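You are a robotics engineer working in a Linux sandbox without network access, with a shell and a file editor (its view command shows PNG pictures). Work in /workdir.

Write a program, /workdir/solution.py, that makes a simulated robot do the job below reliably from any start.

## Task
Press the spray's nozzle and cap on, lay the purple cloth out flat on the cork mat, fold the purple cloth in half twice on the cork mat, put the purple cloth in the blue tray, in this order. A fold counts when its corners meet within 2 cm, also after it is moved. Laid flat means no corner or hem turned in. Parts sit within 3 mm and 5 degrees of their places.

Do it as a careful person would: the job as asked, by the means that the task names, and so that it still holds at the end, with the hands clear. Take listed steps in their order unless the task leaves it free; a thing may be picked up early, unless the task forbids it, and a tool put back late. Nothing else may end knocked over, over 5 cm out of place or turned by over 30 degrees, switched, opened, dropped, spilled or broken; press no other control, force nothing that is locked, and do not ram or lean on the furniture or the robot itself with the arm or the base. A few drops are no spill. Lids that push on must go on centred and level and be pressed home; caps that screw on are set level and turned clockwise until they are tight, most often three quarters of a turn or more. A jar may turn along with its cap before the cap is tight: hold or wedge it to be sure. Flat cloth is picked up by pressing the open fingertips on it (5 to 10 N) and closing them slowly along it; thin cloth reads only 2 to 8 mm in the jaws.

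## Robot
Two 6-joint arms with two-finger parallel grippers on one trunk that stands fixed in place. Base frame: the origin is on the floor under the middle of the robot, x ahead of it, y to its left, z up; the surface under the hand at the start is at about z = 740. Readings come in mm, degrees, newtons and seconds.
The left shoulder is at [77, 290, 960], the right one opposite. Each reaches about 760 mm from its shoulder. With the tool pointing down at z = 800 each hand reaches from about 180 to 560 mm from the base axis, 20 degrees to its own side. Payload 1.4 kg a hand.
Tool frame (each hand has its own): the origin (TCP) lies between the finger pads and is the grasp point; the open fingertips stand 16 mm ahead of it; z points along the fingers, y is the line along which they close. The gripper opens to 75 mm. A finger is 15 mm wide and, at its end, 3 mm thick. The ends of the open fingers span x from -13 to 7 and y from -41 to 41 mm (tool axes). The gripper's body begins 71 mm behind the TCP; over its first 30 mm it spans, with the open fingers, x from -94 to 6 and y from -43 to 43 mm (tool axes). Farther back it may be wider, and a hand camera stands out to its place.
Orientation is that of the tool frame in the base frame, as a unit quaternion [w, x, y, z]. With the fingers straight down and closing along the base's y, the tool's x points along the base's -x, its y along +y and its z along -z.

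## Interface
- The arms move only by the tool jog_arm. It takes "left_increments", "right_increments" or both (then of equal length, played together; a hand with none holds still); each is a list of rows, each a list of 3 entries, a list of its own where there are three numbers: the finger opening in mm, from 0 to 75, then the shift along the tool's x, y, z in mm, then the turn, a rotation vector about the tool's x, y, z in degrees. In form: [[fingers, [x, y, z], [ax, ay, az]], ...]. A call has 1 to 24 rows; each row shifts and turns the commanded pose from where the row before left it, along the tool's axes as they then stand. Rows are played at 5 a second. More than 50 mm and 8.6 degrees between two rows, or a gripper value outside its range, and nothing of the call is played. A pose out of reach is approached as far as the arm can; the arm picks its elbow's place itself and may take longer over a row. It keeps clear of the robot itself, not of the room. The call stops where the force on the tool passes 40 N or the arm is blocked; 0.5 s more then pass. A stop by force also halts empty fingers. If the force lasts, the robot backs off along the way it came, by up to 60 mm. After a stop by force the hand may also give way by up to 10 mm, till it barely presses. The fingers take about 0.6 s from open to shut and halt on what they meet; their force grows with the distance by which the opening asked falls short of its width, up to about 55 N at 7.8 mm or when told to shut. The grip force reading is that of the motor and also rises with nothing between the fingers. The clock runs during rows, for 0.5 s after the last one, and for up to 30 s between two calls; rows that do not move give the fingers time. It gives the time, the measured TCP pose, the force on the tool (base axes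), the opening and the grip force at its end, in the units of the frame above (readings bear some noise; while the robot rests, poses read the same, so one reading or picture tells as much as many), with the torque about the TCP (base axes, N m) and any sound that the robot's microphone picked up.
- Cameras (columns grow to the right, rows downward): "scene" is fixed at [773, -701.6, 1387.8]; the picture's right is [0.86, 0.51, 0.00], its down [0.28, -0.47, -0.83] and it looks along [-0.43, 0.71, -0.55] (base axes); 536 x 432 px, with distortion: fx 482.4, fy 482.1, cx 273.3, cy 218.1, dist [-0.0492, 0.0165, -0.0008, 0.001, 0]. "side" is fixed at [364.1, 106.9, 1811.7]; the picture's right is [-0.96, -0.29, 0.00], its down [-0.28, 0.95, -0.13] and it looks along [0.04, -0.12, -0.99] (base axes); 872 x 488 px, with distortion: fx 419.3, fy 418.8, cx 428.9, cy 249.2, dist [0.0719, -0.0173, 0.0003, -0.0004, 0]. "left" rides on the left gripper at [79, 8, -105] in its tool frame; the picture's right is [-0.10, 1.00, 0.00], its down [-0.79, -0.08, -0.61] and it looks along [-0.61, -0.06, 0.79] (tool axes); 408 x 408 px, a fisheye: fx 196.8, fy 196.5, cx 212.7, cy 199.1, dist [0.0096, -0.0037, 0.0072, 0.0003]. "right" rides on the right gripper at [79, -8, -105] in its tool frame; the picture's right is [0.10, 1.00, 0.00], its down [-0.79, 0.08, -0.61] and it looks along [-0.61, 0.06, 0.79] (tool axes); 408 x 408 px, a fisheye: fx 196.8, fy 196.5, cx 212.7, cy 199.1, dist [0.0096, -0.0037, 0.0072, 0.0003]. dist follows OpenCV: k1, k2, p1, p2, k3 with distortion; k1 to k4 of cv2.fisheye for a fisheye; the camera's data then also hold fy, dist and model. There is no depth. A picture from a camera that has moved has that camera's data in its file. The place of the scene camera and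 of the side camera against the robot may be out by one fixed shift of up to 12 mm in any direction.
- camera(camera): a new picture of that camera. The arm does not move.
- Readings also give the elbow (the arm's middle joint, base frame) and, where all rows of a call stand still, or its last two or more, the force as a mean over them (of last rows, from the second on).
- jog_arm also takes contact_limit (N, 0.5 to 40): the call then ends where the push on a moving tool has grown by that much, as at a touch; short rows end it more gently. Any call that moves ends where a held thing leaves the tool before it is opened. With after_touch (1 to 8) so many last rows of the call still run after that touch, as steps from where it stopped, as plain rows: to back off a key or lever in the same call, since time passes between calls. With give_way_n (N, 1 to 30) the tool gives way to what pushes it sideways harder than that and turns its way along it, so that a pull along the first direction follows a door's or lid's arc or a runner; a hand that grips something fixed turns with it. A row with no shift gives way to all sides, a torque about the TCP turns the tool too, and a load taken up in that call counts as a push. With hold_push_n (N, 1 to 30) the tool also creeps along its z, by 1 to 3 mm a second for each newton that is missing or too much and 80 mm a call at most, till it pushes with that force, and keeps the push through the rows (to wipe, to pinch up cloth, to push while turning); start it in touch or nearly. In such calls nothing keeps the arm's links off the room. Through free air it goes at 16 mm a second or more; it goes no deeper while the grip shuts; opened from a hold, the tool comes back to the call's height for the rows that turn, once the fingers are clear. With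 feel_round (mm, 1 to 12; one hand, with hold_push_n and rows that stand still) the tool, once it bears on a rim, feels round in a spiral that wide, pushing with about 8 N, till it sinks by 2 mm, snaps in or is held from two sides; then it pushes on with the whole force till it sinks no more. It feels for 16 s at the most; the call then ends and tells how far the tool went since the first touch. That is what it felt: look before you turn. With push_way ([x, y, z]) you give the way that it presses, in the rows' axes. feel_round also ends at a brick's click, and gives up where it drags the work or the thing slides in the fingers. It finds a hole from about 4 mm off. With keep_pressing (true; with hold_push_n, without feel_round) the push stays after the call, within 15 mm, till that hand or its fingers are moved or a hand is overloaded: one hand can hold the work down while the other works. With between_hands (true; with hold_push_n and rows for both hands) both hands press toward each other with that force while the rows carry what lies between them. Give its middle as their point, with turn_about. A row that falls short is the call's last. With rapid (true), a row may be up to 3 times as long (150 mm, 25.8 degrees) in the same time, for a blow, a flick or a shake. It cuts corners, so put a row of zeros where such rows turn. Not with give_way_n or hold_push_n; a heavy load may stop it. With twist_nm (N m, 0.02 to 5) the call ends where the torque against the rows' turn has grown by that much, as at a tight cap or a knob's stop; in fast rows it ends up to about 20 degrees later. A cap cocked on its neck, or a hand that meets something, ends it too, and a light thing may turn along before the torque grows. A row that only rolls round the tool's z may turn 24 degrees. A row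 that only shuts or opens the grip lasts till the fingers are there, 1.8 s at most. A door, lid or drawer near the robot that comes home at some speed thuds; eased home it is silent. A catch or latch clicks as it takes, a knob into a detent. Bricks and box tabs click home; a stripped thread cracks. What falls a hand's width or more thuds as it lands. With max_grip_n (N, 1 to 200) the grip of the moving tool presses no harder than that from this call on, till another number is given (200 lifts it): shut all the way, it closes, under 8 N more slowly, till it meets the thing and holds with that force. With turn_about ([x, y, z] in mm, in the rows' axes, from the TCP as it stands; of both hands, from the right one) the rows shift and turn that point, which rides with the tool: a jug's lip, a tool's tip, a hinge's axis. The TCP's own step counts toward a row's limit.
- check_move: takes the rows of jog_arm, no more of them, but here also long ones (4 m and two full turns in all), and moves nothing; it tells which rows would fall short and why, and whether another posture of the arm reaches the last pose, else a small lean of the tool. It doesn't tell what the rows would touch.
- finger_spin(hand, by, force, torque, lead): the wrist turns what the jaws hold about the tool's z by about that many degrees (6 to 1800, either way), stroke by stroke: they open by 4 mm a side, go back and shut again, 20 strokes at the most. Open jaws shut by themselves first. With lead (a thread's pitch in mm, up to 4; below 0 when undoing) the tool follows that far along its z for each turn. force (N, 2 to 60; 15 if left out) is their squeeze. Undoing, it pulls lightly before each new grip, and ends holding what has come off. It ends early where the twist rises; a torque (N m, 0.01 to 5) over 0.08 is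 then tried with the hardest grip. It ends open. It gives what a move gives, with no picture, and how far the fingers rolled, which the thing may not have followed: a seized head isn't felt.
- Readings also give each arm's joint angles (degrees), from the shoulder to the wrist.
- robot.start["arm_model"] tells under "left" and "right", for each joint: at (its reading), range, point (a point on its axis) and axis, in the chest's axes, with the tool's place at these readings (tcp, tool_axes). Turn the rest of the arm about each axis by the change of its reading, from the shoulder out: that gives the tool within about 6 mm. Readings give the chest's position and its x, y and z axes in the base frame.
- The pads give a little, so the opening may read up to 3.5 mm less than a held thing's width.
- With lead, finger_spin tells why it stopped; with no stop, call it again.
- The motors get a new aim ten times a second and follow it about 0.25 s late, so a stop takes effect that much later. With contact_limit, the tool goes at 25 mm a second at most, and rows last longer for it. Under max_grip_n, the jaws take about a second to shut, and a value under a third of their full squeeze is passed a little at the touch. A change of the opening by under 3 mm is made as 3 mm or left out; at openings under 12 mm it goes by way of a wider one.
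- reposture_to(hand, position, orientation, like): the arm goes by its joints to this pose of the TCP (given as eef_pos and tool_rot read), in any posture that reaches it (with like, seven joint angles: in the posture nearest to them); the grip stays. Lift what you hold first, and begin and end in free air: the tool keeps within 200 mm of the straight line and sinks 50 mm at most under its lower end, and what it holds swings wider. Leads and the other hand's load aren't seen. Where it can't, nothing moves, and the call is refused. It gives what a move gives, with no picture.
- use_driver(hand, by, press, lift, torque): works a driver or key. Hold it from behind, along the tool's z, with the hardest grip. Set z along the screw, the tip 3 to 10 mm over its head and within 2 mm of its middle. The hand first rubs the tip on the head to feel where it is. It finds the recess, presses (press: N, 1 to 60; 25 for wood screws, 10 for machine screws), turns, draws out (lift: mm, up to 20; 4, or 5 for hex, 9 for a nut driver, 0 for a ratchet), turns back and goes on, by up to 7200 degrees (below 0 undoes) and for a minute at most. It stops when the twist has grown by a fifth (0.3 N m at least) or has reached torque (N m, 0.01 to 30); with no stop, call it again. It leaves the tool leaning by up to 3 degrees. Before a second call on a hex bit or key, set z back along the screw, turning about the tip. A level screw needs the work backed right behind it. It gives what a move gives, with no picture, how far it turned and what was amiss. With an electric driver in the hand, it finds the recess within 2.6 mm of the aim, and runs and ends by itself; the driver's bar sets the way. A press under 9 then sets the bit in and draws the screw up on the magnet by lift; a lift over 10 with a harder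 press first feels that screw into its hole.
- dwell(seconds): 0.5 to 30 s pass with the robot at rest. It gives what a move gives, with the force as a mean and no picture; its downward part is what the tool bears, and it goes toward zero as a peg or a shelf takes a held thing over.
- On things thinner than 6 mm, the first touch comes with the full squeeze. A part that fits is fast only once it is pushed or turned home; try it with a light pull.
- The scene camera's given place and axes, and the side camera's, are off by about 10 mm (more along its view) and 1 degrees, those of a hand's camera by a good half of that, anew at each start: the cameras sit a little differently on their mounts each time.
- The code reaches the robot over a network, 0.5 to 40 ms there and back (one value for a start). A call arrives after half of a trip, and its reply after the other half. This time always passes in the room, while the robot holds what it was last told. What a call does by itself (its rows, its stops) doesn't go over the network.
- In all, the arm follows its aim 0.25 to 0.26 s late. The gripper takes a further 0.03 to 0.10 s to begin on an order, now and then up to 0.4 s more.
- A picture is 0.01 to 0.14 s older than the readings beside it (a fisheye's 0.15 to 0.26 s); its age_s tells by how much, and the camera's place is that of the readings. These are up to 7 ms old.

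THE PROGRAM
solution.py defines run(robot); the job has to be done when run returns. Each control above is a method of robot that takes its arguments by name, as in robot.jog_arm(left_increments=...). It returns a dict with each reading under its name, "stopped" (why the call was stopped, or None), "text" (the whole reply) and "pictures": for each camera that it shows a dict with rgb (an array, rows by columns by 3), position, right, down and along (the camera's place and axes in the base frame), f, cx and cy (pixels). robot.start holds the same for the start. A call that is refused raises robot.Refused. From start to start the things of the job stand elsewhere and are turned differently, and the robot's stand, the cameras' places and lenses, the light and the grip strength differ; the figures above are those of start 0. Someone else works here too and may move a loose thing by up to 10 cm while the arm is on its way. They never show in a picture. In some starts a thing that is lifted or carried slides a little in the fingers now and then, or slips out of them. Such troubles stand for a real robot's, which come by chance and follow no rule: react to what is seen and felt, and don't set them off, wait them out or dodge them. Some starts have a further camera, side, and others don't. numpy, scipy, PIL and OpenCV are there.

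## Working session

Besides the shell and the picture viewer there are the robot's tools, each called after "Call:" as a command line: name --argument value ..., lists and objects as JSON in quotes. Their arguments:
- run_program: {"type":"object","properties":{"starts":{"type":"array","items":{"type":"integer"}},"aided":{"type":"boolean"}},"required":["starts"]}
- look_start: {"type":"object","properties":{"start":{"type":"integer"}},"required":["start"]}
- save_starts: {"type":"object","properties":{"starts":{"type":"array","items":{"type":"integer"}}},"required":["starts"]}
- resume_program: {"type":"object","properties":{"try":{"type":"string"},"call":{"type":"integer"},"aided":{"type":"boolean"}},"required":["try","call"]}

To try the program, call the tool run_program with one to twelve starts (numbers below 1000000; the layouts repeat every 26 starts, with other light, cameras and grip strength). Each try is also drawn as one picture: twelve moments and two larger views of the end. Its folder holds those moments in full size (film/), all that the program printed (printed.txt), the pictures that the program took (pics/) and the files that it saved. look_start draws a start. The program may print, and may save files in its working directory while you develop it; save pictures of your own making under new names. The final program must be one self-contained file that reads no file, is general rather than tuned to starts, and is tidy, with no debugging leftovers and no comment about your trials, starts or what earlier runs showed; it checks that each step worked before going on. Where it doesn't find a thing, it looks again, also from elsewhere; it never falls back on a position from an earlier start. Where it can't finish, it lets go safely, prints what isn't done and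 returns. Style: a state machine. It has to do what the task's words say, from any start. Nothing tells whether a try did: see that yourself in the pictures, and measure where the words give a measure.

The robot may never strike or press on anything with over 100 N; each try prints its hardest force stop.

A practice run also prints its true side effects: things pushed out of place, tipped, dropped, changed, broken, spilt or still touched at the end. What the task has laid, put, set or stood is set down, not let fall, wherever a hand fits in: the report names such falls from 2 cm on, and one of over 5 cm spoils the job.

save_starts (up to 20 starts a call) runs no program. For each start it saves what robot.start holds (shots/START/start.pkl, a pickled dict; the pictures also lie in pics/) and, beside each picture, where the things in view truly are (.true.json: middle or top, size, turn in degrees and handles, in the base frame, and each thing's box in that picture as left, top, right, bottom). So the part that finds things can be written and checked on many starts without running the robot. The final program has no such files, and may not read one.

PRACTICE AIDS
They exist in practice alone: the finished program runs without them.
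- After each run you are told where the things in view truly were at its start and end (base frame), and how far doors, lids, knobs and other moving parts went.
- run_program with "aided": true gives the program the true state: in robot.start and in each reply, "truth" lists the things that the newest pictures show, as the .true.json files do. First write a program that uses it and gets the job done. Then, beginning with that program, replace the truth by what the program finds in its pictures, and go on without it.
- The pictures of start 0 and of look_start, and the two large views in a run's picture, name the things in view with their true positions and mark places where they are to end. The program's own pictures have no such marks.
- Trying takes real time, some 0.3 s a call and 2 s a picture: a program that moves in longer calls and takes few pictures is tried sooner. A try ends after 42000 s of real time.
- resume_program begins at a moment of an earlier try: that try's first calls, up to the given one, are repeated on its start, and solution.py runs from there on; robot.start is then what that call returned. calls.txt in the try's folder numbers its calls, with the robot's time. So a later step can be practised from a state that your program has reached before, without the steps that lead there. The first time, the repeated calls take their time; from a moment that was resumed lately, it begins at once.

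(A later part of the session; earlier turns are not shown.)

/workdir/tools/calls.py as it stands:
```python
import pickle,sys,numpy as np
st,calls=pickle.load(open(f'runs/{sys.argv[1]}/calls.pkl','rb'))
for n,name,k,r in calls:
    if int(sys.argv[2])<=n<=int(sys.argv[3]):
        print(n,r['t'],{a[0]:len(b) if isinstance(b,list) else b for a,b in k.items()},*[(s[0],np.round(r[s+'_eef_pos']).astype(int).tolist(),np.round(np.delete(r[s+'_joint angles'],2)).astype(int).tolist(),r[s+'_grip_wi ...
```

```bash
cd /workdir; python3 tools/calls.py 141_start59 650 900 | cut -c1-130 | head -260
```

```text
651 996.1 {'l': 10, 'r': 10} ('l', [293, 147, 878], [34, 7, 120, 48, 80, -50], 74.5, [0, 0, 0]) ('r', [317, -124, 876], [36, 11, 1
652 997.0 {'l': 2, 'r': 2} ('l', [291, 144, 830], [35, 13, 125, 37, 80, -51], 74.5, [0, 1, 1]) ('r', [317, -124, 831], [36, 16, 12
653 997.9 {'l': 2} ('l', [295, 141, 829], [35, 13, 125, 36, 80, -51], 74.5, [-1, -1, 1])  
655 999.0 {'r': 2} ('r', [320, -122, 831], [36, 16, 120, 36, 80, -56], 74.9, [0, 1, 1])  
657 1000.7 {'l': 5, 'r': 5} ('l', [296, 137, 772], [36, 21, 132, 20, 80, -51], 30.8, [1, 0, 0]) ('r', [316, -116, 774], [37, 24, 1
658 1001.6 {'l': 2, 'r': 2} ('l', [295, 138, 772], [36, 21, 132, 19, 81, -51], 30.8, [0, 0, 0]) ('r', [319, -117, 773], [37, 24, 1
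659 1002.6 {'l': 2, 'r': 2} ('l', [295, 138, 772], [36, 21, 132, 19, 81, -51], 30.8, [1, 0, 1]) ('r', [320, -116, 773], [37, 24, 1
660 1006.7 {'l': 18, 'r': 18, 'm': 200.0} ('l', [314, 137, 760], [34, 26, 128, 18, 80, -52], 2.0, [-2, 0, 2]) ('r', [334, -116, 76
661 1007.6 {'l': 1, 'r': 1} ('l', [316, 138, 772], [34, 23, 128, 21, 81, -52], 2.0, [0, 0, -1]) ('r', [335, -115, 773], [35, 26, 1
663 1012.6 {'l': 18, 'r': 18} ('l', [233, 132, 910], [44, -5, 124, 53, 80, -42], 2.0, [0, 0, -1]) ('r', [251, -112, 910], [46, -2,
666 1015.2 {'l': 8, 'r': 8} ('l', [329, 141, 851], [32, 16, 115, 44, 80, -54], 2.0, [-1, 0, 0]) ('r', [342, -123, 854], [33, 17, 1
667 1016.1 {'l': 2} ('l', [329, 141, 850], [32, 16, 115, 43, 80, -54], 2.0, [-2, -1, -1])  
669 1017.1 {'r': 2} ('r', [343, -123, 854], [33, 17, 113, 42, 80, -58], 2.0, [-1, 0, 0])  
671 1020.9 {'l': 14, 'r': 14} ('l', [430, 137, 772], [22, 54, 74, 61, 73, -64], 2.0, [-3, 0, 0]) ('r', [439, -121, 770], [24, 55, 
672 1021.8 {'l': 2, 'r': 2} ('l', [428, 135, 772], [22, 54, 74, 62, 73, -64], 2.0, [-2, 0, 0]) ('r', [440, -123, 770], [24, 55, 72
674 1025.2 {'l': 14, 'r': 14} ('l', [456, 132, 769], [24, 47, 86, 42, 78, -62], 21.8, [-2, 1, 0]) ('r', [470, -122, 769], [24, 48,
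675 1026.7 {'l': 5, 'r': 5} ('l', [456, 132, 816], [24, 42, 83, 50, 78, -62], 21.8, [0, -1, -1]) ('r', [470, -121, 817], [24, 43, 
677 1029.1 {'l': 9, 'r': 9} ('l', [354, 127, 1010], [30, 5, 92, 61, 91, 6], 74.9, [2, 0, 0]) ('r', [359, -164, 1012], [24, 1, 97, 
678 1030.0 {'l': 2} ('l', [352, 128, 1009], [30, 5, 92, 62, 92, 7], 74.9, [1, 0, 0])  
680 1031.0 {'r': 2} ('r', [358, -164, 1012], [25, 1, 97, 59, 89, -3], 74.9, [1, 0, 0])  
682 1034.1 {'l': 8, 'r': 8} ('l', [414, 128, 876], [24, 32, 87, 58, 97, 55], 74.9, [0, -1, 0]) ('r', [432, -108, 877], [26, 35, 81
683 1035.0 {'l': 2, 'r': 2} ('l', [414, 128, 832], [24, 35, 92, 50, 98, 56], 74.9, [0, 0, 1]) ('r', [430, -109, 832], [26, 39, 86,
684 1035.9 {'l': 2} ('l', [416, 127, 830], [24, 35, 92, 49, 98, 56], 74.9, [0, 0, 1])  
686 1037.0 {'r': 2} ('r', [434, -107, 831], [26, 39, 86, 48, 97, 45], 74.9, [0, 0, 0])  
688 1038.8 {'l': 5, 'r': 5} ('l', [415, 128, 772], [24, 41, 97, 38, 98, 56], 44.1, [0, 0, 1]) ('r', [434, -104, 774], [26, 44, 90,
689 1039.7 {'l': 2, 'r': 2} ('l', [415, 128, 769], [24, 41, 98, 37, 98, 56], 44.1, [0, -1, 0]) ('r', [435, -104, 771], [26, 45, 90
690 1043.6 {'l': 17, 'h': 7.0, 'p': 3, 'm': 200.0} ('l', [418, 116, 760], [26, 44, 94, 38, 100, 58], 2.3, [-1, 4, 9])  
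691 1047.5 {'r': 17, 'h': 7.0, 'p': 3, 'm': 200.0} ('r', [438, -89, 762], [28, 48, 88, 37, 99, 48], 6.6, [-1, -3, 7])  
692 1051.6 {'l': 12, 'r': 12} ('l', [428, 120, 1071], [19, 18, 65, 74, 84, 51], 2.3, [0, -1, 0]) ('r', [424, -100, 1074], [31, 21,
693 1052.7 {'l': 3, 'r': 3} ('l', [427, 122, 1072], [18, 18, 66, 74, 82, 50], 2.3, [3, 0, 0]) ('r', [425, -103, 1075], [31, 20, 60
694 1053.9 {'l': 3, 'r': 3} ('l', [425, 124, 1072], [18, 18, 66, 74, 82, 50], 2.3, [2, -2, 1]) ('r', [425, -104, 1074], [31, 19, 6
695 1055.0 {'l': 3, 'r': 3} ('l', [425, 126, 1072], [17, 17, 67, 73, 81, 50], 2.3, [1, -3, 1]) ('r', [426, -105, 1075], [30, 19, 6
696 1056.1 {'l': 3, 'r': 3} ('l', [425, 127, 1073], [17, 17, 67, 73, 80, 50], 2.3, [2, -3, 2]) ('r', [426, -105, 1075], [30, 19, 6
697 1058.8 {'l': 8, 'r': 8} ('l', [238, 119, 1066], [41, -14, 97, 79, 98, 69], 2.3, [1, 0, 0]) ('r', [240, -105, 1067], [44, -12, 
698 1065.6 {'l': 24, 'r': 24} ('l', [550, 116, 803], [20, 58, 59, 49, 100, 47], 2.3, [-2, 1, 0]) ('r', [550, -104, 803], [20, 60, 
699 1066.5 {'l': 2, 'r': 2} ('l', [562, 116, 768], [20, 64, 56, 46, 100, 47], 2.3, [-3, 0, 0]) ('r', [562, -103, 770], [21, 63, 57
700 1067.9 {'l': 3, 'r': 3} ('l', [559, 115, 764], [22, 56, 74, 25, 102, 32], 2.3, [1, -2, 1]) ('r', [569, -99, 771], [22, 68, 45,
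701 1071.8 {'l': 17, 'h': 4.0, 'p': 3, 'm': 200.0} ('l', [567, 141, 762], [19, 55, 77, 22, 103, 27], 43.7, [3, -1, -1])  
702 1075.8 {'r': 17, 'h': 4.0, 'p': 3, 'm': 200.0} ('r', [581, -118, 763], [20, 70, 44, 51, 104, 48], 43.7, [2, 3, 8])  
703 1077.5 {'l': 6, 'r': 6} ('l', [570, 141, 831], [19, 48, 72, 33, 102, 27], 43.7, [1, 0, -1]) ('r', [582, -120, 828], [20, 68, 3
704 1080.0 {'l': 10, 'r': 10} ('l', [352, 130, 1012], [30, 5, 92, 62, 92, 8], 74.5, [1, -1, 1]) ('r', [353, -174, 1007], [24, 1, 9
705 1081.0 {'l': 2} ('l', [349, 131, 1012], [30, 5, 92, 62, 92, 8], 74.5, [0, 0, 1])  
707 1081.9 {'r': 2} ('r', [353, -174, 1006], [24, 0, 98, 60, 91, -3], 74.9, [1, 1, 0])  
709 1087.2 {'l': 11, 'r': 11} ('l', [419, 66, 876], [30, 30, 91, 43, 73, -38], 74.5, [-1, 2, 0]) ('r', [499, -122, 875], [25, 49, 
710 1088.1 {'l': 2, 'r': 2} ('l', [418, 68, 832], [30, 33, 96, 35, 73, -38], 74.5, [0, 0, 0]) ('r', [493, -124, 831], [25, 50, 65,
711 1089.0 {'l': 2} ('l', [421, 66, 832], [30, 33, 96, 34, 73, -38], 74.5, [0, -1, 1])  
713 1090.2 {'r': 2} ('r', [496, -123, 830], [25, 50, 66, 62, 84, -76], 74.9, [0, 0, 0])  
715 1091.9 {'l': 5, 'r': 5} ('l', [415, 65, 775], [31, 38, 104, 20, 74, -38], 30.8, [1, 1, 1]) ('r', [490, -119, 773], [26, 52, 77
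716 1092.9 {'l': 2, 'r': 2} ('l', [416, 63, 771], [31, 38, 104, 18, 74, -38], 30.8, [0, 0, 1]) ('r', [492, -117, 772], [26, 52, 76
717 1093.8 {'l': 2, 'r': 2} ('l', [417, 63, 771], [31, 38, 104, 18, 75, -37], 30.8, [-2, 1, 0]) ('r', [489, -118, 770], [26, 52, 7
718 1098.0 {'l': 18, 'r': 18, 'm': 200.0} ('l', [434, 66, 759], [29, 42, 99, 20, 73, -38], 2.3, [-3, 0, 6]) ('r', [505, -116, 762]
719 1098.7 {'l': 1, 'r': 1} ('l', [435, 64, 771], [29, 41, 99, 21, 73, -38], 2.3, [-1, 0, -1]) ('r', [505, -115, 772], [26, 57, 68
721 1102.7 {'l': 12, 'r': 12} ('l', [462, 109, 1072], [24, 21, 61, 70, 74, -65], 2.3, [1, 0, 0]) ('r', [464, -89, 1079], [30, 28, 
722 1103.8 {'l': 3, 'r': 3} ('l', [464, 114, 1072], [24, 21, 62, 70, 74, -66], 2.3, [2, -1, 1]) ('r', [465, -94, 1079], [30, 27, 5
723 1105.0 {'l': 3, 'r': 3} ('l', [462, 118, 1072], [23, 20, 63, 70, 74, -66], 2.3, [1, 0, 0]) ('r', [465, -97, 1079], [30, 27, 51
724 1106.1 {'l': 3, 'r': 3} ('l', [464, 123, 1074], [23, 20, 63, 70, 74, -67], 2.3, [2, -1, 1]) ('r', [464, -102, 1080], [29, 26, 
725 1107.2 {'l': 3, 'r': 3} ('l', [464, 128, 1074], [22, 20, 63, 70, 74, -68], 2.3, [2, -1, 1]) ('r', [467, -106, 1079], [28, 26, 
726 1108.3 {'l': 3, 'r': 3} ('l', [465, 131, 1075], [22, 19, 63, 70, 73, -68], 2.3, [2, -1, 1]) ('r', [466, -110, 1080], [28, 25, 
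727 1109.5 {'l': 3, 'r': 3} ('l', [464, 135, 1074], [21, 19, 64, 70, 73, -69], 2.3, [2, -1, 0]) ('r', [466, -114, 1080], [28, 25, 
728 1110.6 {'l': 3, 'r': 3} ('l', [464, 138, 1073], [21, 18, 65, 70, 73, -69], 2.3, [2, 0, 1]) ('r', [467, -119, 1080], [27, 24, 5
729 1111.7 {'l': 3, 'r': 3} ('l', [463, 142, 1074], [20, 18, 65, 70, 72, -70], 2.3, [1, -1, 1]) ('r', [466, -122, 1080], [26, 24, 
730 1112.8 {'l': 3, 'r': 3} ('l', [464, 145, 1074], [19, 18, 65, 70, 72, -70], 2.3, [2, -1, 0]) ('r', [467, -125, 1079], [26, 23, 
731 1114.0 {'l': 3, 'r': 3} ('l', [464, 148, 1074], [19, 18, 66, 70, 71, -71], 2.3, [1, -1, 0]) ('r', [468, -128, 1079], [25, 23, 
732 1115.1 {'l': 3, 'r': 3} ('l', [463, 150, 1074], [18, 17, 66, 70, 71, -71], 2.3, [1, -1, 0]) ('r', [468, -131, 1080], [25, 22, 
733 1116.2 {'l': 3, 'r': 3} ('l', [463, 152, 1075], [18, 17, 66, 70, 70, -72], 2.3, [1, -2, 1]) ('r', [469, -133, 1080], [24, 22, 
734 1117.4 {'l': 3, 'r': 3} ('l', [464, 153, 1075], [18, 17, 66, 70, 70, -72], 2.3, [1, -3, 0]) ('r', [469, -135, 1080], [24, 22, 
735 1118.5 {'l': 3, 'r': 3} ('l', [464, 155, 1076], [17, 17, 66, 70, 69, -73], 2.3, [2, -4, 1]) ('r', [469, -136, 1081], [24, 21, 
736 1119.6 {'l': 3, 'r': 3} ('l', [464, 156, 1075], [17, 17, 67, 70, 69, -73], 2.3, [2, -4, 1]) ('r', [468, -137, 1080], [23, 21, 
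737 1123.5 {'l': 12, 'r': 12} ('l', [691, 154, 1054], [12, 44, 48, 31, 74, -66], 2.3, [-1, -2, 0]) ('r', [699, -137, 1075], [15, 4
738 1130.3 {'l': 24, 'r': 24} ('l', [350, 153, 808], [20, 19, 124, 28, 64, -68], 2.3, [-1, -2, 1]) ('r', [354, -132, 809], [32, 25
739 1131.2 {'l': 2, 'r': 2} ('l', [336, 153, 774], [21, 22, 130, 18, 64, -67], 2.3, [0, -3, 2]) ('r', [342, -131, 773], [34, 28, 1
740 1132.3 {'l': 1, 'r': 1} ('l', [341, 150, 773], [22, 23, 129, 17, 65, -64], 2.3, [-1, -1, 0]) ('r', [343, -134, 771], [32, 28, 
741 1135.7 {'l': 14, 'r': 14} ('l', [305, 159, 764], [24, 20, 136, 14, 67, -61], 22.2, [1, 0, 0]) ('r', [307, -129, 767], [36, 25,
742 1137.2 {'l': 5, 'r': 5} ('l', [311, 158, 814], [24, 12, 132, 27, 67, -61], 22.2, [-1, 0, -1]) ('r', [308, -130, 816], [36, 18,
743 1139.7 {'l': 10, 'r': 10} ('l', [352, 128, 1004], [31, 5, 94, 60, 92, 6], 74.9, [-1, 1, -1]) ('r', [358, -164, 1012], [25, 0, 
744 1140.7 {'l': 2} ('l', [350, 130, 1004], [30, 5, 94, 61, 92, 8], 74.9, [0, 0, 0])  
746 1141.6 {'r': 2} ('r', [354, -165, 1012], [25, 0, 97, 60, 90, -3], 74.9, [-1, 1, -1])  
748 1145.9 {'l': 6, 'r': 6} ('l', [480, 118, 873], [23, 50, 57, 66, 92, 15], 74.9, [-2, 1, -1]) ('r', [439, -114, 878], [27, 28, 9
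749 1146.9 {'l': 2, 'r': 2} ('l', [473, 120, 830], [23, 51, 65, 59, 92, 15], 74.9, [0, 0, 1]) ('r', [442, -112, 831], [27, 33, 97,
750 1147.8 {'l': 2} ('l', [476, 119, 829], [23, 51, 65, 58, 92, 15], 74.9, [-2, 1, 1])  
752 1148.9 {'r': 2} ('r', [446, -111, 831], [27, 33, 97, 31, 98, 19], 74.9, [0, 1, 1])  
754 1150.7 {'l': 5, 'r': 5} ('l', [478, 117, 774], [22, 55, 70, 48, 90, 15], 30.8, [0, 0, 1]) ('r', [449, -114, 775], [26, 38, 102
755 1151.7 {'l': 2, 'r': 2} ('l', [476, 116, 770], [22, 56, 70, 48, 89, 15], 30.8, [0, 0, 0]) ('r', [449, -112, 773], [26, 39, 102
756 1152.6 {'l': 2, 'r': 2} ('l', [475, 116, 769], [22, 55, 71, 47, 89, 14], 30.8, [3, -2, 0]) ('r', [448, -112, 773], [26, 39, 10
757 1156.7 {'l': 18, 'r': 18, 'm': 200.0} ('l', [473, 100, 760], [24, 57, 70, 47, 90, 16], 1.6, [-2, 2, 3]) ('r', [446, -96, 762],
758 1157.5 {'l': 1, 'r': 1} ('l', [474, 100, 768], [24, 56, 70, 48, 90, 16], 1.6, [0, -1, -1]) ('r', [448, -95, 772], [29, 40, 99,
760 1161.7 {'l': 12, 'r': 12} ('l', [455, 113, 1076], [23, 25, 53, 74, 89, 22], 1.6, [1, 0, 2]) ('r', [460, -92, 1081], [30, 29, 4
761 1162.8 {'l': 3, 'r': 3} ('l', [456, 115, 1075], [23, 25, 54, 73, 90, 22], 1.6, [3, -1, 2]) ('r', [458, -96, 1080], [30, 28, 48
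762 1164.0 {'l': 3, 'r': 3} ('l', [455, 120, 1074], [22, 24, 55, 73, 89, 22], 1.6, [1, -2, 1]) ('r', [457, -101, 1079], [29, 28, 4
763 1165.1 {'l': 3, 'r': 3} ('l', [455, 124, 1075], [22, 24, 56, 73, 89, 21], 1.6, [2, 0, 1]) ('r', [456, -106, 1080], [28, 26, 51
764 1166.2 {'l': 3, 'r': 3} ('l', [456, 128, 1076], [21, 23, 56, 73, 89, 21], 1.6, [2, 0, 1]) ('r', [458, -110, 1080], [28, 26, 52
765 1167.4 {'l': 3, 'r': 3} ('l', [455, 132, 1076], [21, 23, 57, 72, 89, 20], 1.6, [2, -1, 1]) ('r', [458, -115, 1080], [27, 25, 5
766 1168.5 {'l': 3, 'r': 3} ('l', [455, 136, 1076], [20, 22, 57, 72, 89, 20], 1.6, [2, -2, 1]) ('r', [458, -119, 1079], [27, 24, 5
767 1169.6 {'l': 3, 'r': 3} ('l', [455, 140, 1075], [20, 22, 58, 72, 89, 19], 1.6, [2, -1, 1]) ('r', [457, -124, 1080], [26, 24, 5
768 1170.7 {'l': 3, 'r': 3} ('l', [455, 144, 1074], [19, 21, 59, 71, 88, 19], 1.6, [2, 0, 1]) ('r', [457, -127, 1080], [26, 23, 56
769 1171.9 {'l': 3, 'r': 3} ('l', [454, 146, 1074], [19, 21, 60, 71, 88, 19], 1.6, [1, 0, 0]) ('r', [457, -129, 1079], [25, 22, 57
770 1173.0 {'l': 3, 'r': 3} ('l', [454, 148, 1075], [18, 20, 60, 71, 87, 18], 1.6, [2, -2, 2]) ('r', [458, -131, 1079], [25, 22, 5
771 1174.1 {'l': 3, 'r': 3} ('l', [455, 149, 1075], [18, 20, 60, 71, 86, 18], 1.6, [0, -1, 0]) ('r', [458, -132, 1080], [25, 22, 5
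772 1175.2 {'l': 3, 'r': 3} ('l', [455, 149, 1076], [18, 20, 61, 70, 86, 18], 1.6, [2, -2, 1]) ('r', [458, -133, 1080], [24, 22, 5
773 1176.4 {'l': 3, 'r': 3} ('l', [455, 150, 1076], [17, 20, 61, 70, 86, 18], 1.6, [1, -3, 0]) ('r', [458, -133, 1080], [24, 22, 5
774 1177.5 {'l': 3, 'r': 3} ('l', [455, 150, 1076], [17, 20, 61, 70, 85, 18], 1.6, [2, -4, 1]) ('r', [459, -133, 1081], [24, 22, 5
775 1180.4 {'l': 8, 'r': 8} ('l', [241, 147, 1072], [34, -15, 97, 77, 89, 32], 1.6, [1, -1, 1]) ('r', [242, -129, 1070], [44, -11,
776 1187.2 {'l': 24, 'r': 24} ('l', [550, 144, 809], [17, 57, 59, 48, 91, 16], 1.6, [-3, -1, 0]) ('r', [553, -134, 809], [19, 53, 
777 1188.3 {'l': 2, 'r': 2} ('l', [564, 144, 772], [16, 63, 56, 44, 91, 15], 1.6, [-2, -3, 1]) ('r', [569, -134, 778], [18, 59, 63
778 1189.2 {'l': 1, 'r': 1} ('l', [572, 144, 772], [16, 67, 47, 50, 91, 12], 1.6, [-3, -2, 0]) ('r', [571, -134, 778], [18, 59, 62
779 1192.7 {'l': 14, 'r': 14} ('l', [568, 184, 763], [13, 67, 49, 51, 92, 8], 22.2, [3, -1, -1]) ('r', [577, -173, 771], [14, 60, 
780 1194.2 {'l': 5, 'r': 5} ('l', [570, 186, 809], [13, 65, 43, 59, 93, 8], 22.2, [0, 1, -1]) ('r', [578, -176, 816], [14, 56, 59,
781 1196.8 {'l': 10, 'r': 10} ('l', [353, 131, 1008], [30, 5, 92, 62, 92, 8], 74.9, [1, 0, 1]) ('r', [357, -169, 1010], [25, 0, 98
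782 1197.7 {'l': 2} ('l', [352, 131, 1008], [30, 5, 93, 62, 92, 8], 74.9, [0, -1, 0])  
784 1198.7 {'r': 2} ('r', [356, -169, 1010], [25, 0, 98, 59, 91, -3], 74.5, [1, 0, 0])  
786 1201.6 {'l': 10, 'r': 10} ('l', [311, 142, 878], [33, 11, 115, 50, 80, -53], 74.9, [0, -1, 1]) ('r', [304, -126, 876], [37, 9,
787 1202.5 {'l': 2, 'r': 2} ('l', [310, 144, 832], [33, 16, 121, 40, 80, -54], 74.9, [0, 0, 0]) ('r', [301, -126, 831], [37, 14, 1
788 1203.5 {'l': 2} ('l', [313, 141, 831], [33, 16, 121, 38, 80, -55], 74.9, [0, 0, 1])  
790 1204.6 {'r': 2} ('r', [304, -123, 830], [37, 14, 124, 34, 80, -54], 74.5, [0, -1, 0])  
792 1206.6 {'l': 5, 'r': 5} ('l', [317, 131, 773], [34, 24, 126, 23, 80, -54], 31.6, [2, 0, 1]) ('r', [305, -122, 776], [38, 21, 1
793 1207.5 {'l': 2, 'r': 2} ('l', [317, 131, 772], [34, 24, 126, 22, 80, -54], 31.6, [0, 1, 0]) ('r', [306, -120, 772], [38, 22, 1
794 1208.4 {'l': 2, 'r': 2} ('l', [317, 131, 770], [34, 24, 127, 21, 80, -54], 31.6, [1, 0, 0]) ('r', [307, -119, 773], [38, 22, 1
795 1212.6 {'l': 18, 'r': 18, 'm': 200.0} ('l', [327, 132, 760], [33, 29, 123, 23, 80, -54], 1.2, [-3, 1, 6]) ('r', [324, -119, 76
796 1213.4 {'l': 1, 'r': 1} ('l', [329, 131, 771], [33, 27, 122, 25, 80, -54], 1.2, [-1, 0, -1]) ('r', [327, -118, 775], [36, 25, 
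798 1218.7 {'l': 19, 'r': 19} ('l', [241, 130, 917], [44, -4, 122, 54, 80, -44], 1.2, [-1, -1, 0]) ('r', [238, -114, 919], [47, -4
801 1221.7 {'l': 8, 'r': 8} ('l', [332, 134, 852], [32, 17, 114, 44, 79, -54], 1.2, [-2, 0, 0]) ('r', [329, -125, 852], [34, 15, 1
802 1222.6 {'l': 2} ('l', [332, 134, 852], [32, 17, 114, 44, 79, -55], 1.2, [-1, 0, 0])  
804 1223.5 {'r': 2} ('r', [329, -125, 851], [34, 15, 117, 40, 80, -56], 1.6, [0, 2, 0])  
806 1227.6 {'l': 14, 'r': 14} ('l', [427, 128, 772], [24, 55, 73, 62, 73, -64], 1.2, [-2, 0, 0]) ('r', [422, -122, 771], [25, 51, 
807 1228.6 {'l': 2, 'r': 2} ('l', [426, 130, 770], [23, 55, 73, 62, 73, -64], 1.2, [-1, 0, 0]) ('r', [421, -124, 769], [25, 51, 80
809 1232.0 {'l': 14, 'r': 14} ('l', [459, 128, 769], [24, 48, 85, 43, 78, -63], 21.8, [-1, 1, 1]) ('r', [451, -122, 771], [25, 44,
810 1233.5 {'l': 5, 'r': 5} ('l', [460, 128, 816], [24, 44, 81, 51, 78, -63], 21.8, [0, 1, 0]) ('r', [452, -122, 819], [25, 40, 87
812 1236.1 {'l': 10, 'r': 10} ('l', [353, 127, 1010], [30, 5, 92, 62, 91, 6], 74.9, [1, -1, 1]) ('r', [357, -165, 1013], [25, 1, 9
813 1237.0 {'l': 2} ('l', [352, 127, 1010], [30, 5, 92, 62, 91, 7], 74.9, [1, 0, 1])  
815 1238.0 {'r': 2} ('r', [356, -166, 1012], [25, 0, 97, 60, 90, -4], 74.9, [0, 1, 1])  
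817 1242.2 {'l': 15, 'r': 15} ('l', [297, 371, 1030], [-15, 2, 91, 84, 90, -12], 74.9, [0, 0, 0]) ('r', [377, -90, 807], [40, 32, 
818 1243.1 {'r': 2} ('r', [378, -89, 806], [40, 32, 105, 43, 89, -97], 74.9, [-1, 0, -1])  
820 1247.9 {'l': 19, 'r': 19} ('l', [368, 104, 793], [39, 33, 106, 43, 89, -92], 74.9, [-1, 0, 0]) ('r', [304, -283, 1028], [4, -1
821 1248.8 {'l': 2} ('l', [370, 102, 792], [39, 33, 106, 42, 89, -93], 74.9, [0, 0, 1])  
823 1253.1 {'l': 18, 'r': 18} ('l', [297, 373, 1029], [-15, 2, 91, 84, 90, -14], 74.9, [1, 0, -1]) ('r', [412, 146, 879], [56, 64,
824 1254.0 {'r': 2} ('r', [412, 145, 834], [57, 65, 40, 55, 118, 51], 74.9, [1, 2, 0])  
825 1255.0 {'r': 2} ('r', [414, 148, 835], [57, 65, 41, 54, 118, 51], 74.9, [0, 1, 0])  
827 1256.7 {'r': 5} ('r', [412, 148, 782], [57, 69, 43, 48, 120, 51], 31.2, [-1, 0, 1])  
828 1257.6 {'r': 2} ('r', [414, 154, 778], [58, 71, 41, 48, 120, 51], 31.2, [-2, -4, 0])  
829 1258.7 {'r': 2} ('r', [414, 153, 778], [58, 72, 38, 50, 121, 51], 31.2, [0, 0, 0])  
830 1262.9 {'r': 18, 'm': 200.0} ('r', [416, 139, 766], [56, 65, 56, 37, 120, 51], 2.3, [-2, 3, 10])  
831 1263.7 {'r': 1} ('r', [416, 131, 775], [56, 63, 58, 37, 120, 51], 2.3, [1, 2, 0])  
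833 1264.8 {'r': 3} ('r', [417, 116, 802], [55, 57, 64, 37, 120, 50], 2.3, [2, 2, -1])  
834 1266.8 {'l': 7} ('l', [369, 346, 934], [-8, 10, 103, 61, 78, -53], 74.9, [0, 1, 1])  
835 1267.7 {'l': 2} ('l', [372, 346, 934], [-8, 10, 103, 60, 78, -54], 74.9, [0, 0, 1])  
839 1273.3 {'r': 24} ('r', [337, -84, 802], [37, 13, 147, -15, 102, 72], 2.3, [-1, 1, 1])  
840 1275.9 {'r': 10} ('r', [422, -131, 773], [11, 33, 130, -19, 61, 29], 2.3, [-1, 1, 0])  
842 1276.8 {'r': 2} ('r', [417, -131, 770], [11, 34, 130, -18, 60, 28], 2.3, [0, 0, 2])  
844 1280.2 {'r': 14} ('r', [412, -155, 768], [21, 30, 120, 8, 92, 21], 17.6, [2, 0, -2])  
845 1281.7 {'r': 5} ('r', [414, -154, 816], [21, 23, 116, 18, 92, 21], 17.6, [1, 0, -1])  
847 1283.9 {'l': 8, 'r': 8} ('l', [351, 127, 1003], [30, 5, 94, 60, 91, 6], 74.9, [0, 0, 0]) ('r', [356, -163, 1010], [25, 0, 99, 
848 1284.8 {'l': 2} ('l', [351, 127, 1004], [30, 5, 94, 60, 91, 7], 74.9, [0, -1, 0])  
850 1285.8 {'r': 2} ('r', [352, -165, 1010], [25, 0, 99, 59, 90, -2], 74.5, [0, 0, 0])  
852 1289.9 {'l': 15, 'r': 15} ('l', [299, 371, 1030], [-15, 2, 91, 84, 90, -11], 74.9, [0, 0, -1]) ('r', [388, -86, 810], [39, 33,
853 1290.8 {'r': 2} ('r', [388, -86, 809], [40, 34, 102, 44, 90, -98], 74.5, [-2, 0, 1])  
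858 1295.2 {'l': 18, 'r': 18} ('l', [433, 240, 998], [13, 5, 98, 48, 105, 25], 74.9, [0, 0, -1]) ('r', [306, -286, 1026], [4, 0, 9
859 1296.1 {'l': 2} ('l', [434, 240, 998], [13, 5, 98, 48, 105, 26], 74.9, [-1, 1, 0])  
861 1298.9 {'l': 10, 'r': 10} ('l', [296, -4, 876], [51, 28, 92, 62, 102, 97], 74.9, [-2, 2, 0]) ('r', [305, -286, 1030], [4, 0, 9
862 1299.9 {'l': 2} ('l', [291, 1, 832], [51, 32, 97, 55, 102, 98], 74.9, [0, 1, 1])  
863 1300.8 {'l': 2} ('l', [294, -2, 832], [51, 32, 97, 54, 102, 98], 74.9, [0, 0, 0])  
865 1302.3 {'l': 4} ('l', [295, -5, 787], [51, 37, 100, 46, 102, 98], 39.8, [0, 0, 0])  
866 1303.2 {'l': 2} ('l', [295, -4, 786], [51, 37, 100, 45, 102, 98], 39.8, [0, 0, 1])  
867 1304.2 {'l': 2} ('l', [295, -5, 786], [51, 37, 100, 45, 102, 98], 39.8, [0, 2, 1])  
869 1308.1 {'l': 17, 'h': 8.0, 'p': 3, 'm': 200.0} ('l', [307, -18, 763], [51, 44, 94, 45, 102, 98], 5.1, [-2, 4, 9])  
871 1313.6 {'l': 24} ('l', [495, 151, 799], [19, 49, 76, 43, 87, -8], 2.7, [-2, 0, 0])  
872 1314.4 {'l': 1} ('l', [500, 160, 801], [17, 49, 75, 44, 87, -10], 2.7, [-2, 1, -1])  
874 1317.4 {'l': 12} ('l', [575, 277, 806], [3, 64, 45, 60, 84, -27], 2.7, [-2, 0, 0])  
876 1320.4 {'l': 12} ('l', [647, 389, 779], [-7, 64, 57, 28, 86, -39], 2.7, [-3, 0, -1])  
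878 1322.6 {'l': 8} ('l', [658, 399, 785], [-8, 65, 54, 28, 86, -40], 16.0, [-3, -1, -1])  
879 1324.1 {'l': 5} ('l', [659, 398, 827], [-8, 62, 51, 34, 86, -40], 16.0, [0, 1, -1])  
881 1326.7 {'l': 10, 'r': 10} ('l', [470, 207, 994], [18, 16, 86, 52, 112, 38], 74.9, [2, -1, 1]) ('r', [304, -286, 1030], [4, 0, 
882 1327.6 {'l': 2} ('l', [470, 208, 994], [18, 16, 86, 52, 112, 39], 74.9, [2, -1, 0])  
884 1329.5 {'l': 6, 'r': 6} ('l', [452, 350, 992], [-10, 7, 97, 44, 81, -12], 74.9, [2, 0, 1]) ('r', [304, -286, 1030], [4, 0, 93,
885 1330.4 {'l': 2} ('l', [452, 349, 992], [-10, 7, 97, 44, 80, -14], 74.9, [1, 0, 0])  
887 1335.0 {'l': 17, 'r': 17} ('l', [562, 331, 798], [-7, 62, 52, 67, 94, 99], 74.9, [-3, -1, 0]) ('r', [305, -285, 1031], [4, 0, 
888 1335.9 {'l': 2} ('l', [562, 331, 798], [-7, 62, 52, 68, 94, 100], 74.9, [-2, 0, 0])  
891 1339.0 {'l': 11, 'r': 11} ('l', [600, 279, 874], [3, 65, 28, 70, 100, 35], 74.9, [0, 0, 0]) ('r', [305, -285, 1031], [4, 0, 92
892 1339.9 {'l': 2} ('l', [590, 280, 825], [3, 63, 43, 60, 100, 34], 74.9, [3, 0, 0])  
893 1340.8 {'l': 2} ('l', [594, 280, 825], [3, 63, 43, 59, 101, 34], 74.9, [2, 0, -1])  
895 1342.5 {'l': 5} ('l', [598, 279, 772], [3, 66, 50, 49, 101, 34], 51.9, [0, 0, 1])  
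896 1343.5 {'l': 2} ('l', [598, 279, 772], [3, 66, 50, 49, 101, 34], 51.9, [0, 0, 1])  
897 1348.8 {'l': 17, 'h': 7.0, 'p': 3, 'm': 200.0} ('l', [605, 278, 762], [3, 66, 52, 44, 101, 34], 2.0, [2, 0, 9])  
898 1354.4 {'l': 24} ('l', [432, 232, 1064], [11, 14, 70, 74, 84, -32], 2.0, [-1, 1, 0])  
899 1358.9 {'l': 20} ('l', [432, -137, 775], [50, 67, 48, 40, 92, 7], 2.0, [-1, 0, 1])  
900 1360.8 {'l': 4} ('l', [431, -140, 771], [50, 67, 49, 37, 91, 7], 40.2, [1, 0, 1])  
```

```bash
cd /workdir; cat src/cloth.py
```

```text
# ---------------------------------------------------------------- handling the cloth

SHUT = 1.2


def outline_in(views, plan, z=MAT_Z + 2.0):
    """The outline of the largest patch of cloth that views show, or None."""
    round_brush = cv2.getStructuringElement(cv2.MORPH_ELLIPSE, (9, 9))
    patches = blobs(cv2.morphologyEx(cloth_map(views, plan, z).astype(np.uint8), cv2.MORPH_CLOSE, round_brush), 4000)
    return Outline(patches[0], plan, views) if patches else None


def survey(rig, aside=0.0):
    """The cloth's outline, seen from above by both hands' cameras, which follow it if it lies off the mat's middle."""
    centre = rig.mat.centre
    plan = TopMap(centre - [260.0, 400.0, 0.0], centre + [340.0, 520.0, 0.0])
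    for otherwise in (150.0, -70.0, 0.0):
        poses = {arm: (vec(min(centre[0] - 90.0, 410.0), centre[1] + arm.kin.sign * 150.0 + aside, 1010.0),
                       tool_axes(aside / 6.0 - arm.kin.sign * 25.0, 22.0)) for arm in rig.arms}
        glide(rig, poses, {arm: [OPEN] for arm in rig.arms})
        found = outline_in([arm.look() for arm in rig.arms], plan)
        better = otherwise if found is None else np.clip(found.centre[1] - centre[1], -70.0, 150.0)
        if found is not None and abs(better - aside) < 120.0:
            return found
        aside = better
    raise Failed("the cloth is not to be seen")


def pinch_postures(spots):
    """Postures for the hands at spots, and their cost. A spot is a point for the fingertips and a direction for the jaws."""
    costs = {arm: 0.3 * np.abs(wrap(2.0 * (YAWS + 90.0 - heading(jaws)))) / 2.0 + 0.15 * np.abs(wrap(YAWS - outward(arm, tip)))
             + 0.7 * np.abs(TILTS - 10.0) + np.maximum(TILTS - 30.0, 0.0) + 1000.0 * (arm.rig.tray.beside(tip) < 30.0)
             for arm, (tip, jaws) in spots.items()}
    return best_postures({arm: spot[0] for arm, spot in spots.items()}, dict.fromkeys(spots, POSTURES), costs, (0.0, 70.0))


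def hover(rig, seen, tips, postures):
    """Bring the hands over spots of the cloth and check that it still lies as it was seen. Returns the hands' views."""
    goals = {arm: tip_pose(tips[arm] + UP * 115.0, postures[arm]) if arm in tips else home(arm)
             for arm in rig.arms if arm not in holding(rig)}
    glide(rig, goals)
    rig.play({arm: path(arm.aimed, tip_pose(tips[arm] + UP * 70.0, postures[arm])) for arm in tips})
    views = {}
    for arm, tip in tips.items():
        if norm(tip_of(arm.pose) - tip - UP * 70.0) > 25.0:
            raise Failed(f"the {arm.side} hand did not get over the cloth")
        view = views[arm] = arm.look()
        view.origin, view.axes = arm.model.camera(arm.q)
        near = (norm(seen.plan.xy - tip[:2]) < 70.0) & (ndimage.distance_transform_edt(seen.mask) > 8.0)
        missing = np.mean(seen.plan.of(view, bare(view.image), MAT_Z + 2.0)[near] > 0.5)
        log('   hover', arm.side, yt(postures[arm]), round(float(missing), 2))
        if missing > 0.15:
            raise Failed("the cloth is not where it was seen")
    return views


def slip_row(stopped):
    """The row in which a call ended because cloth slid off a pad, or 0. While the jaws close, that does no harm."""
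    match = re.search(r"row (\d+).*left the tool", stopped or "")
    return int(match[1]) if match else 0


def stroke(rig, shifts, openings, push):
    """Hand by hand, press the fingertips down and move the fingers from one opening to another while the hand shifts."""
    for arm, shift in shifts.items():
        shares = np.r_[np.zeros(9), np.linspace(0.0, 1.0, 8), 1.0]
        while len(shares) > 1:
            point, axes = arm.aimed
            poses = [(point + shift * (share - shares[0]), axes) if share > last else None for last, share in zip(shares, shares[1:])]
            stopped = arm.play(poses, np.interp(shares[1:], (0.0, 1.0), openings),
                               hold_push_n=push, push_way=(arm.axes.T @ -UP).tolist(), max_grip_n=200.0)
            shares = shares[slip_row(stopped) or len(shares):]


def lower(rig, tips, postures, opening, height=12.0, rounds=1):
    """Bring the open fingertips to a height over spots, placed so that they land on them under a push."""
    goals = {arm: tip_pose(tips[arm] - 7.0 * at_height(postures[arm][:, 2], 0.0) + UP * height, postures[arm]) for arm in tips}
    rig.play({arm: path(arm.aimed, goals[arm], 15.0) + [None] for arm in tips}, dict.fromkeys(tips, [opening]))
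    for _ in range(rounds):
        settle(rig, goals)


def pinch(rig, tips, postures, opening, shifts=None):
    """Pinch the cloth up at spots. A hand that gets nothing tries once more, pressing harder."""
    lower(rig, tips, postures, opening)
    stroke(rig, shifts or dict.fromkeys(tips, np.zeros(3)), (opening, SHUT), 7.0)
    log('   pinch', [(arm.side[0], (tip_of(arm.pose) - tips[arm]).round(1).tolist(), arm.width, arm.force[2]) for arm in tips])
    for arm in set(tips) - set(holding(rig)):
        rise(rig, [arm], UP * 12.0)
        lower(rig, {arm: at_height(tip_of(arm.pose), MAT_Z)}, postures, opening)
        stroke(rig, {arm: np.zeros(3)}, (opening, SHUT), 10.0)
        log('   repinch', arm.side, arm.width)
    check_grip(rig, list(tips), opening)


def check_grip(rig, arms, opening):
    if set(holding(rig)) != set(arms):
        release(rig, arms, opening)
        raise Failed("the fingers did not get the cloth")


def settle(rig, goals):
    """Work off what the soft joints have left of a move."""
    fixes = {arm: (arm.aimed[0] + 0.85 * (point - arm.point), from_rotvec(0.7 * to_rotvec(axes @ arm.axes.T)) @ arm.aimed[1])
             for arm, (point, axes) in goals.items()}
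    rig.play({arm: [fix, None] for arm, fix in fixes.items()})


def rise(rig, arms, by=UP * 70.0):
    rig.play({arm: path(arm.pose, (arm.point + by, arm.axes), 12.0) for arm in arms})


def release(rig, arms, opening=40.0):
    rig.play(dict.fromkeys(arms, [None] * 4), dict.fromkeys(arms, np.linspace(SHUT, opening, 5)[1:]))
    rise(rig, arms)


def holding(rig):
    return [arm for arm in rig.arms if arm.grip == SHUT and 0.9 < arm.width < 14.0]


def waypoints(stages, step=60.0):
    """Points at most a step apart on the straight ways between stages, without the first."""
    points = []
    for a, b in zip(stages, stages[1:]):
        count = int(np.ceil(max(np.abs(b - a).max(), 1.0) / step))
        points += [a + (b - a) * k / count for k in range(1, count + 1)]
    return points


def carry(rig, ways, wishes, step=22.0):
    """Lead the cloth along ways, and check that it stays in the hands."""
    poses, cost = plan_carry({arm: arm.aimed for arm in ways}, ways, wishes, step)
    if cost > 1000.0:
        raise Failed("the hands cannot follow the way that the cloth has to go")
    stopped = rig.play(poses)
    if stopped or set(holding(rig)) != set(ways):
        raise Failed(f"the cloth was not carried all the way ({stopped or 'it left the fingers'})")


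def work_place(rig):
    """Where the flat cloth's middle is to lie: all on the mat, as handy as may be, and with room between it and the bottle."""
    x, y, _ = rig.posts["bottle"][0]
    beside = min(abs(x - strip_edge(rig) + 14.0), abs(x - rig.mat.centre[0] + 110.0))
    least = y + 128.0 + np.sqrt(max(145.0 ** 2 - beside ** 2, 95.0 ** 2))
    return rig.mat.centre + np.clip(vec(450.0, max(least, 2.0), MAT_Z) - rig.mat.centre, [-16.0, 0.0, 0.0], [16.0, 25.0, 0.0])


def strip_edge(rig):
    """How far ahead the once folded cloth's loose edges are to lie."""
    return max(rig.mat.centre[0] - 30.0, PAR['edge'])


def drape(rig, arm):
    """Let the cloth hang from one hand and draw it across the mat, so that its lowest corner trails."""
    tip, side = tip_of(arm.aimed), arm.kin.sign
    middle = vec(min(rig.mat.centre[0], 470.0), *rig.mat.centre[1:])
    aside = 290.0 if arm is rig.left else min(rig.posts["bottle"][0][1] + 170.0 - middle[1], -60.0)
    way = waypoints([tip, at_height(tip, max(tip[2], MAT_Z + 120.0)), middle + vec(0.0, aside, 340.0),
                     middle + vec(0.0, side * -50.0, 40.0), middle + vec(0.0, side * -130.0, 16.0)])
    carry(rig, {arm: way}, {arm: [tool_axes(side * -45.0, 15.0)] * len(way)}, 26.0)
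    release(rig, [arm])


def fetch(rig, seen, corners, depth=24.0):
    """Take the first of some corners that a hand reaches well, and drape the cloth from it."""
    options = []
    for rank, corner in enumerate(corners):
        tip = corner.point + unit(corner.inward + unit(seen.centre - corner.point)) * depth
        for arm in rig.arms:
            postures, cost = pinch_postures({arm: (tip, np.cross(UP, corner.inward))})
            options.append((cost + 40.0 * rank + 60.0 * (arm is rig.right), arm, tip, postures))
    cost, arm, tip, postures = min(options, key=lambda option: option[0])
    if cost > 1000.0:
        raise Failed("the cloth is out of reach")
    hover(rig, seen, {arm: tip}, postures)
    pinch(rig, {arm: tip}, postures, 52.0)
    drape(rig, arm)


class Span:
    """Both hands holding the cloth. A stage is the middle between them, their line's turn from the y axis and their distance."""

    def __init__(self, rig):
        self.rig = rig
        self.first = self.stage()
        self.axes = {arm: rot(2, -self.first[3]) @ arm.axes for arm in rig.arms}

    def stage(self):
        left, right = (tip_of(arm.aimed) for arm in self.rig.arms)
        return np.r_[(left + right) / 2.0, wrap(heading(left - right) - 90.0), norm((left - right)[:2])]

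    def go(self, stages, step=22.0, lean=0.0):
        """Go through stages, leaning the hands about their line by the end."""
        scale = vec(1.0, 1.0, 1.0, 3.0, 1.0)
        way = [stage / scale for stage in waypoints([stage * scale for stage in [self.stage()] + stages])]
        leans = np.linspace(0.0, lean, len(way) + 1)[1:]
        ways = {arm: [w[:3] + arm.kin.sign * w[4] / 2.0 * along(90.0 + w[3]) for w in way] for arm in self.axes}
        wishes = {arm: [rot(2, w[3]) @ rot(1, -more) @ axes for w, more in zip(way, leans)] for arm, axes in self.axes.items()}
        carry(self.rig, ways, wishes, step)

    def tension(self):
        left, right = self.rig.arms
        return float((right.force - left.force) @ unit(left.point - right.point)) / 2.0

    def stretch(self, most):
        """Draw the hands apart till the cloth is taut. Returns their distance."""
        stage, slack = self.stage(), None
        for _ in range(20):
            if stage[4] > most:
                break
            step = 4.0 if slack is not None and self.tension() > slack + 1.0 else 8.0
            out = along(90.0 + stage[3]) * step / 2.0
            self.rig.play({arm: [(arm.aimed[0] + arm.kin.sign * out, arm.aimed[1]), None, None] for arm in self.axes}, exact=True)
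            if len(holding(self.rig)) < 2:
                raise Failed("the cloth left the fingers")
            stage = self.stage()
            slack = min(self.tension(), 1.5) if slack is None else slack
            if self.tension() > slack + 2.5:
                break
        log('   tension', round(self.tension(), 1), round(norm(tip_of(self.rig.left.pose) - tip_of(self.rig.right.pose))), round(stage[4]))
        return stage[4] + PAR['ease']


def hem_cost(seen, first, second):
    """How little the outline from one corner to another looks like a whole hem with clean corners."""
    chord = second.point - first.point
    stretch = seen.stretch(first.index, first.index + (second.index - first.index) % len(seen.points))
    bend = np.abs(np.cross(stretch - first.point, unit(chord))[:, 2]).max()
    length = 0.5 * max(SIDE - 6.0 - norm(chord), 0.0) + 1.5 * max(norm(chord) - SIDE - 6.0, 0.0)
    return length + 0.6 * bend + sum(0.3 * max(90.0 - c.angle, 0.0) + 0.6 * max(c.angle - 92.0, 0.0) for c in (first, second))


def grip_spot(corner, depth):
    return corner.point + corner.inward * depth, np.cross(UP, corner.inward)


def edge_holds(rig, ends, turn, toward):
    """Holds at two corners: on the edge between them if the cloth is to be laid toward the robot, else on the edges beside it."""
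    holds = {}
    for arm, corner in zip(rig.arms, ends):
        side, other = sorted(corner.sides, key=lambda side: side @ along(turn + 90.0) * arm.kin.sign, reverse=not toward)
        inset = 14.0 + PAR['depth0'] * np.tan(np.radians(np.clip(90.0 - corner.angle, 0.0, 35.0)))
        holds[arm] = Hold(corner.point, unit(other - (other @ side) * side), side, PAR['depth0'], inset, turn)
    return holds


def choose_grips(rig, seen, corners, last, depth, by_edges, across):
    """The two corners to spread the cloth from, other than those held last: spots, postures and, if edges can be raked, holds.

    With across, a side edge is preferred, so that the cloth hangs the other way than before."""
    pairs = [(hem_cost(seen, a, b) + PAR['again'] * all(any(norm((c.point - p)[:2]) < 65.0 for p in last) for c in (a, b)), a, b)
             for a in corners for b in corners if norm(a.point - b.point) > 150.0]
    options = []
    for unlike, *pair in sorted(pairs, key=lambda pair: pair[0])[:5]:
        for ends in (pair, pair[::-1]):
            turn = wrap(heading(ends[0].point - ends[1].point) - 90.0)
            if abs(turn) > 115.0:
                continue
            toward = (seen.centre - ends[0].point) @ along(turn) > 0.0
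            spots = {arm: grip_spot(corner, depth) for arm, corner in zip(rig.arms, ends)}
            ways = [({arm: spot[0] for arm, spot in spots.items()}, *pinch_postures(spots), None)]
            if by_edges:
                holds = edge_holds(rig, ends, turn, toward)
                ways.append((*rake_postures(holds), holds))
            for tips, postures, cost, holds in ways:
                if cost < 1000.0:
                    pinched = (12.0 + 25.0 * (seen.area > 0.8)) * by_edges + 6.0 * toward
                    options.append((unlike + 0.06 * cost + (0.1 - 0.9 * across) * abs(turn) + pinched * (holds is None), unlike, tips, postures, holds))
    return min(options, key=lambda option: option[0])[1:] if options else None


def spread(rig, seen):
    """Hang the cloth taut between both hands and lay it on the mat, the held edge leading.

    Returns the way along x that it was laid, and whether the jaws could be levelled at the end."""
    def stage(x, z):
        return vec(x, place[1], MAT_Z + z, 0.0, width)

    span, place = Span(rig), work_place(rig)
    first = span.first
    way = -np.sign((seen.centre - first[:3]) @ along(first[3]))
    end = max(place[0] + 112.0, 572.0) if way > 0.0 else min(place[0] - 112.0, 392.0)
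    start = np.clip(end - way * 390.0, 240.0, 710.0)
    width = first[4]
    span.go([first + vec(0.0, 0.0, 110.0, 0.0, 0.0), stage(np.clip(first[0], 380.0, 500.0), 320.0)], 30.0)
    width = span.stretch(330.0)
    span.go([stage(start, 308.0)], 30.0)
    spy('hang')
    level = max(abs(end - start) - 275.0, 61.0)
    span.go([stage(start + way * 60.0, 240.0), stage(start + way * level, 240.0)] + [stage(end - way * back, z) for back, z in PAR['prof']])
    tips = {arm: tip_of(arm.aimed) for arm in rig.arms}
    costs = {arm: angle_between(POSTURES, span.axes[arm]) + angle_between(POSTURES, arm.axes)
             + strain(arm, *tip_pose(tip, halfway(POSTURES, arm.axes)), spare=-5.0) for arm, tip in tips.items()}
    postures, cost = best_postures(tips, dict.fromkeys(tips, POSTURES), costs)
    log('   laid', way, first[3], first[4], width, [(yt(span.axes[a]), ytl(a.axes), yt(postures[a])) for a in tips], round(cost))
    if cost < 1000.0:
        rig.play({arm: path(arm.aimed, tip_pose(tip, postures[arm])) for arm, tip in tips.items()})
    spy('laid')
    return way, cost < 1000.0


def spread_by_edges(rig, seen, holds):
    """Spread the cloth from two raked corners. Returns where they end."""
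    take(rig, seen, holds)
    signs = {arm: -np.sign(arm.axes[:, 1] @ hold.way) for arm, hold in holds.items()}
    spread(rig, seen)
    ends = [tip_of(arm.pose) for arm in holds]
    let_fall(rig, {arm: unit(at_height(arm.axes[:, 1], 0.0)) * sign for arm, sign in signs.items()}, *PAR['fall0'])
    return ends


def spread_by_pinches(rig, seen, tips, postures, opening):
    """Spread the cloth from two pinched corners, and smooth the pinches out. Returns where they end."""
    def gathered(axes, line):
        return 0.5 * opening * abs(axes[:, 1] @ line) * line

    hover(rig, seen, tips, postures)
    line = unit(tips[rig.left] - tips[rig.right])
    pinch(rig, tips, postures, opening, {arm: -arm.kin.sign * gathered(postures[arm], line) - UP for arm in tips})
    way, level = spread(rig, seen)
    if not level:
        release(rig, rig.arms)
        return []
    stroke(rig, {arm: arm.kin.sign * gathered(arm.axes, along(90.0)) + way * gathered(arm.axes, along(0.0)) for arm in tips}, (SHUT, opening), 4.0)
    ends = [tip_of(arm.pose) for arm in tips]
    rise(rig, rig.arms)
    return ends
```

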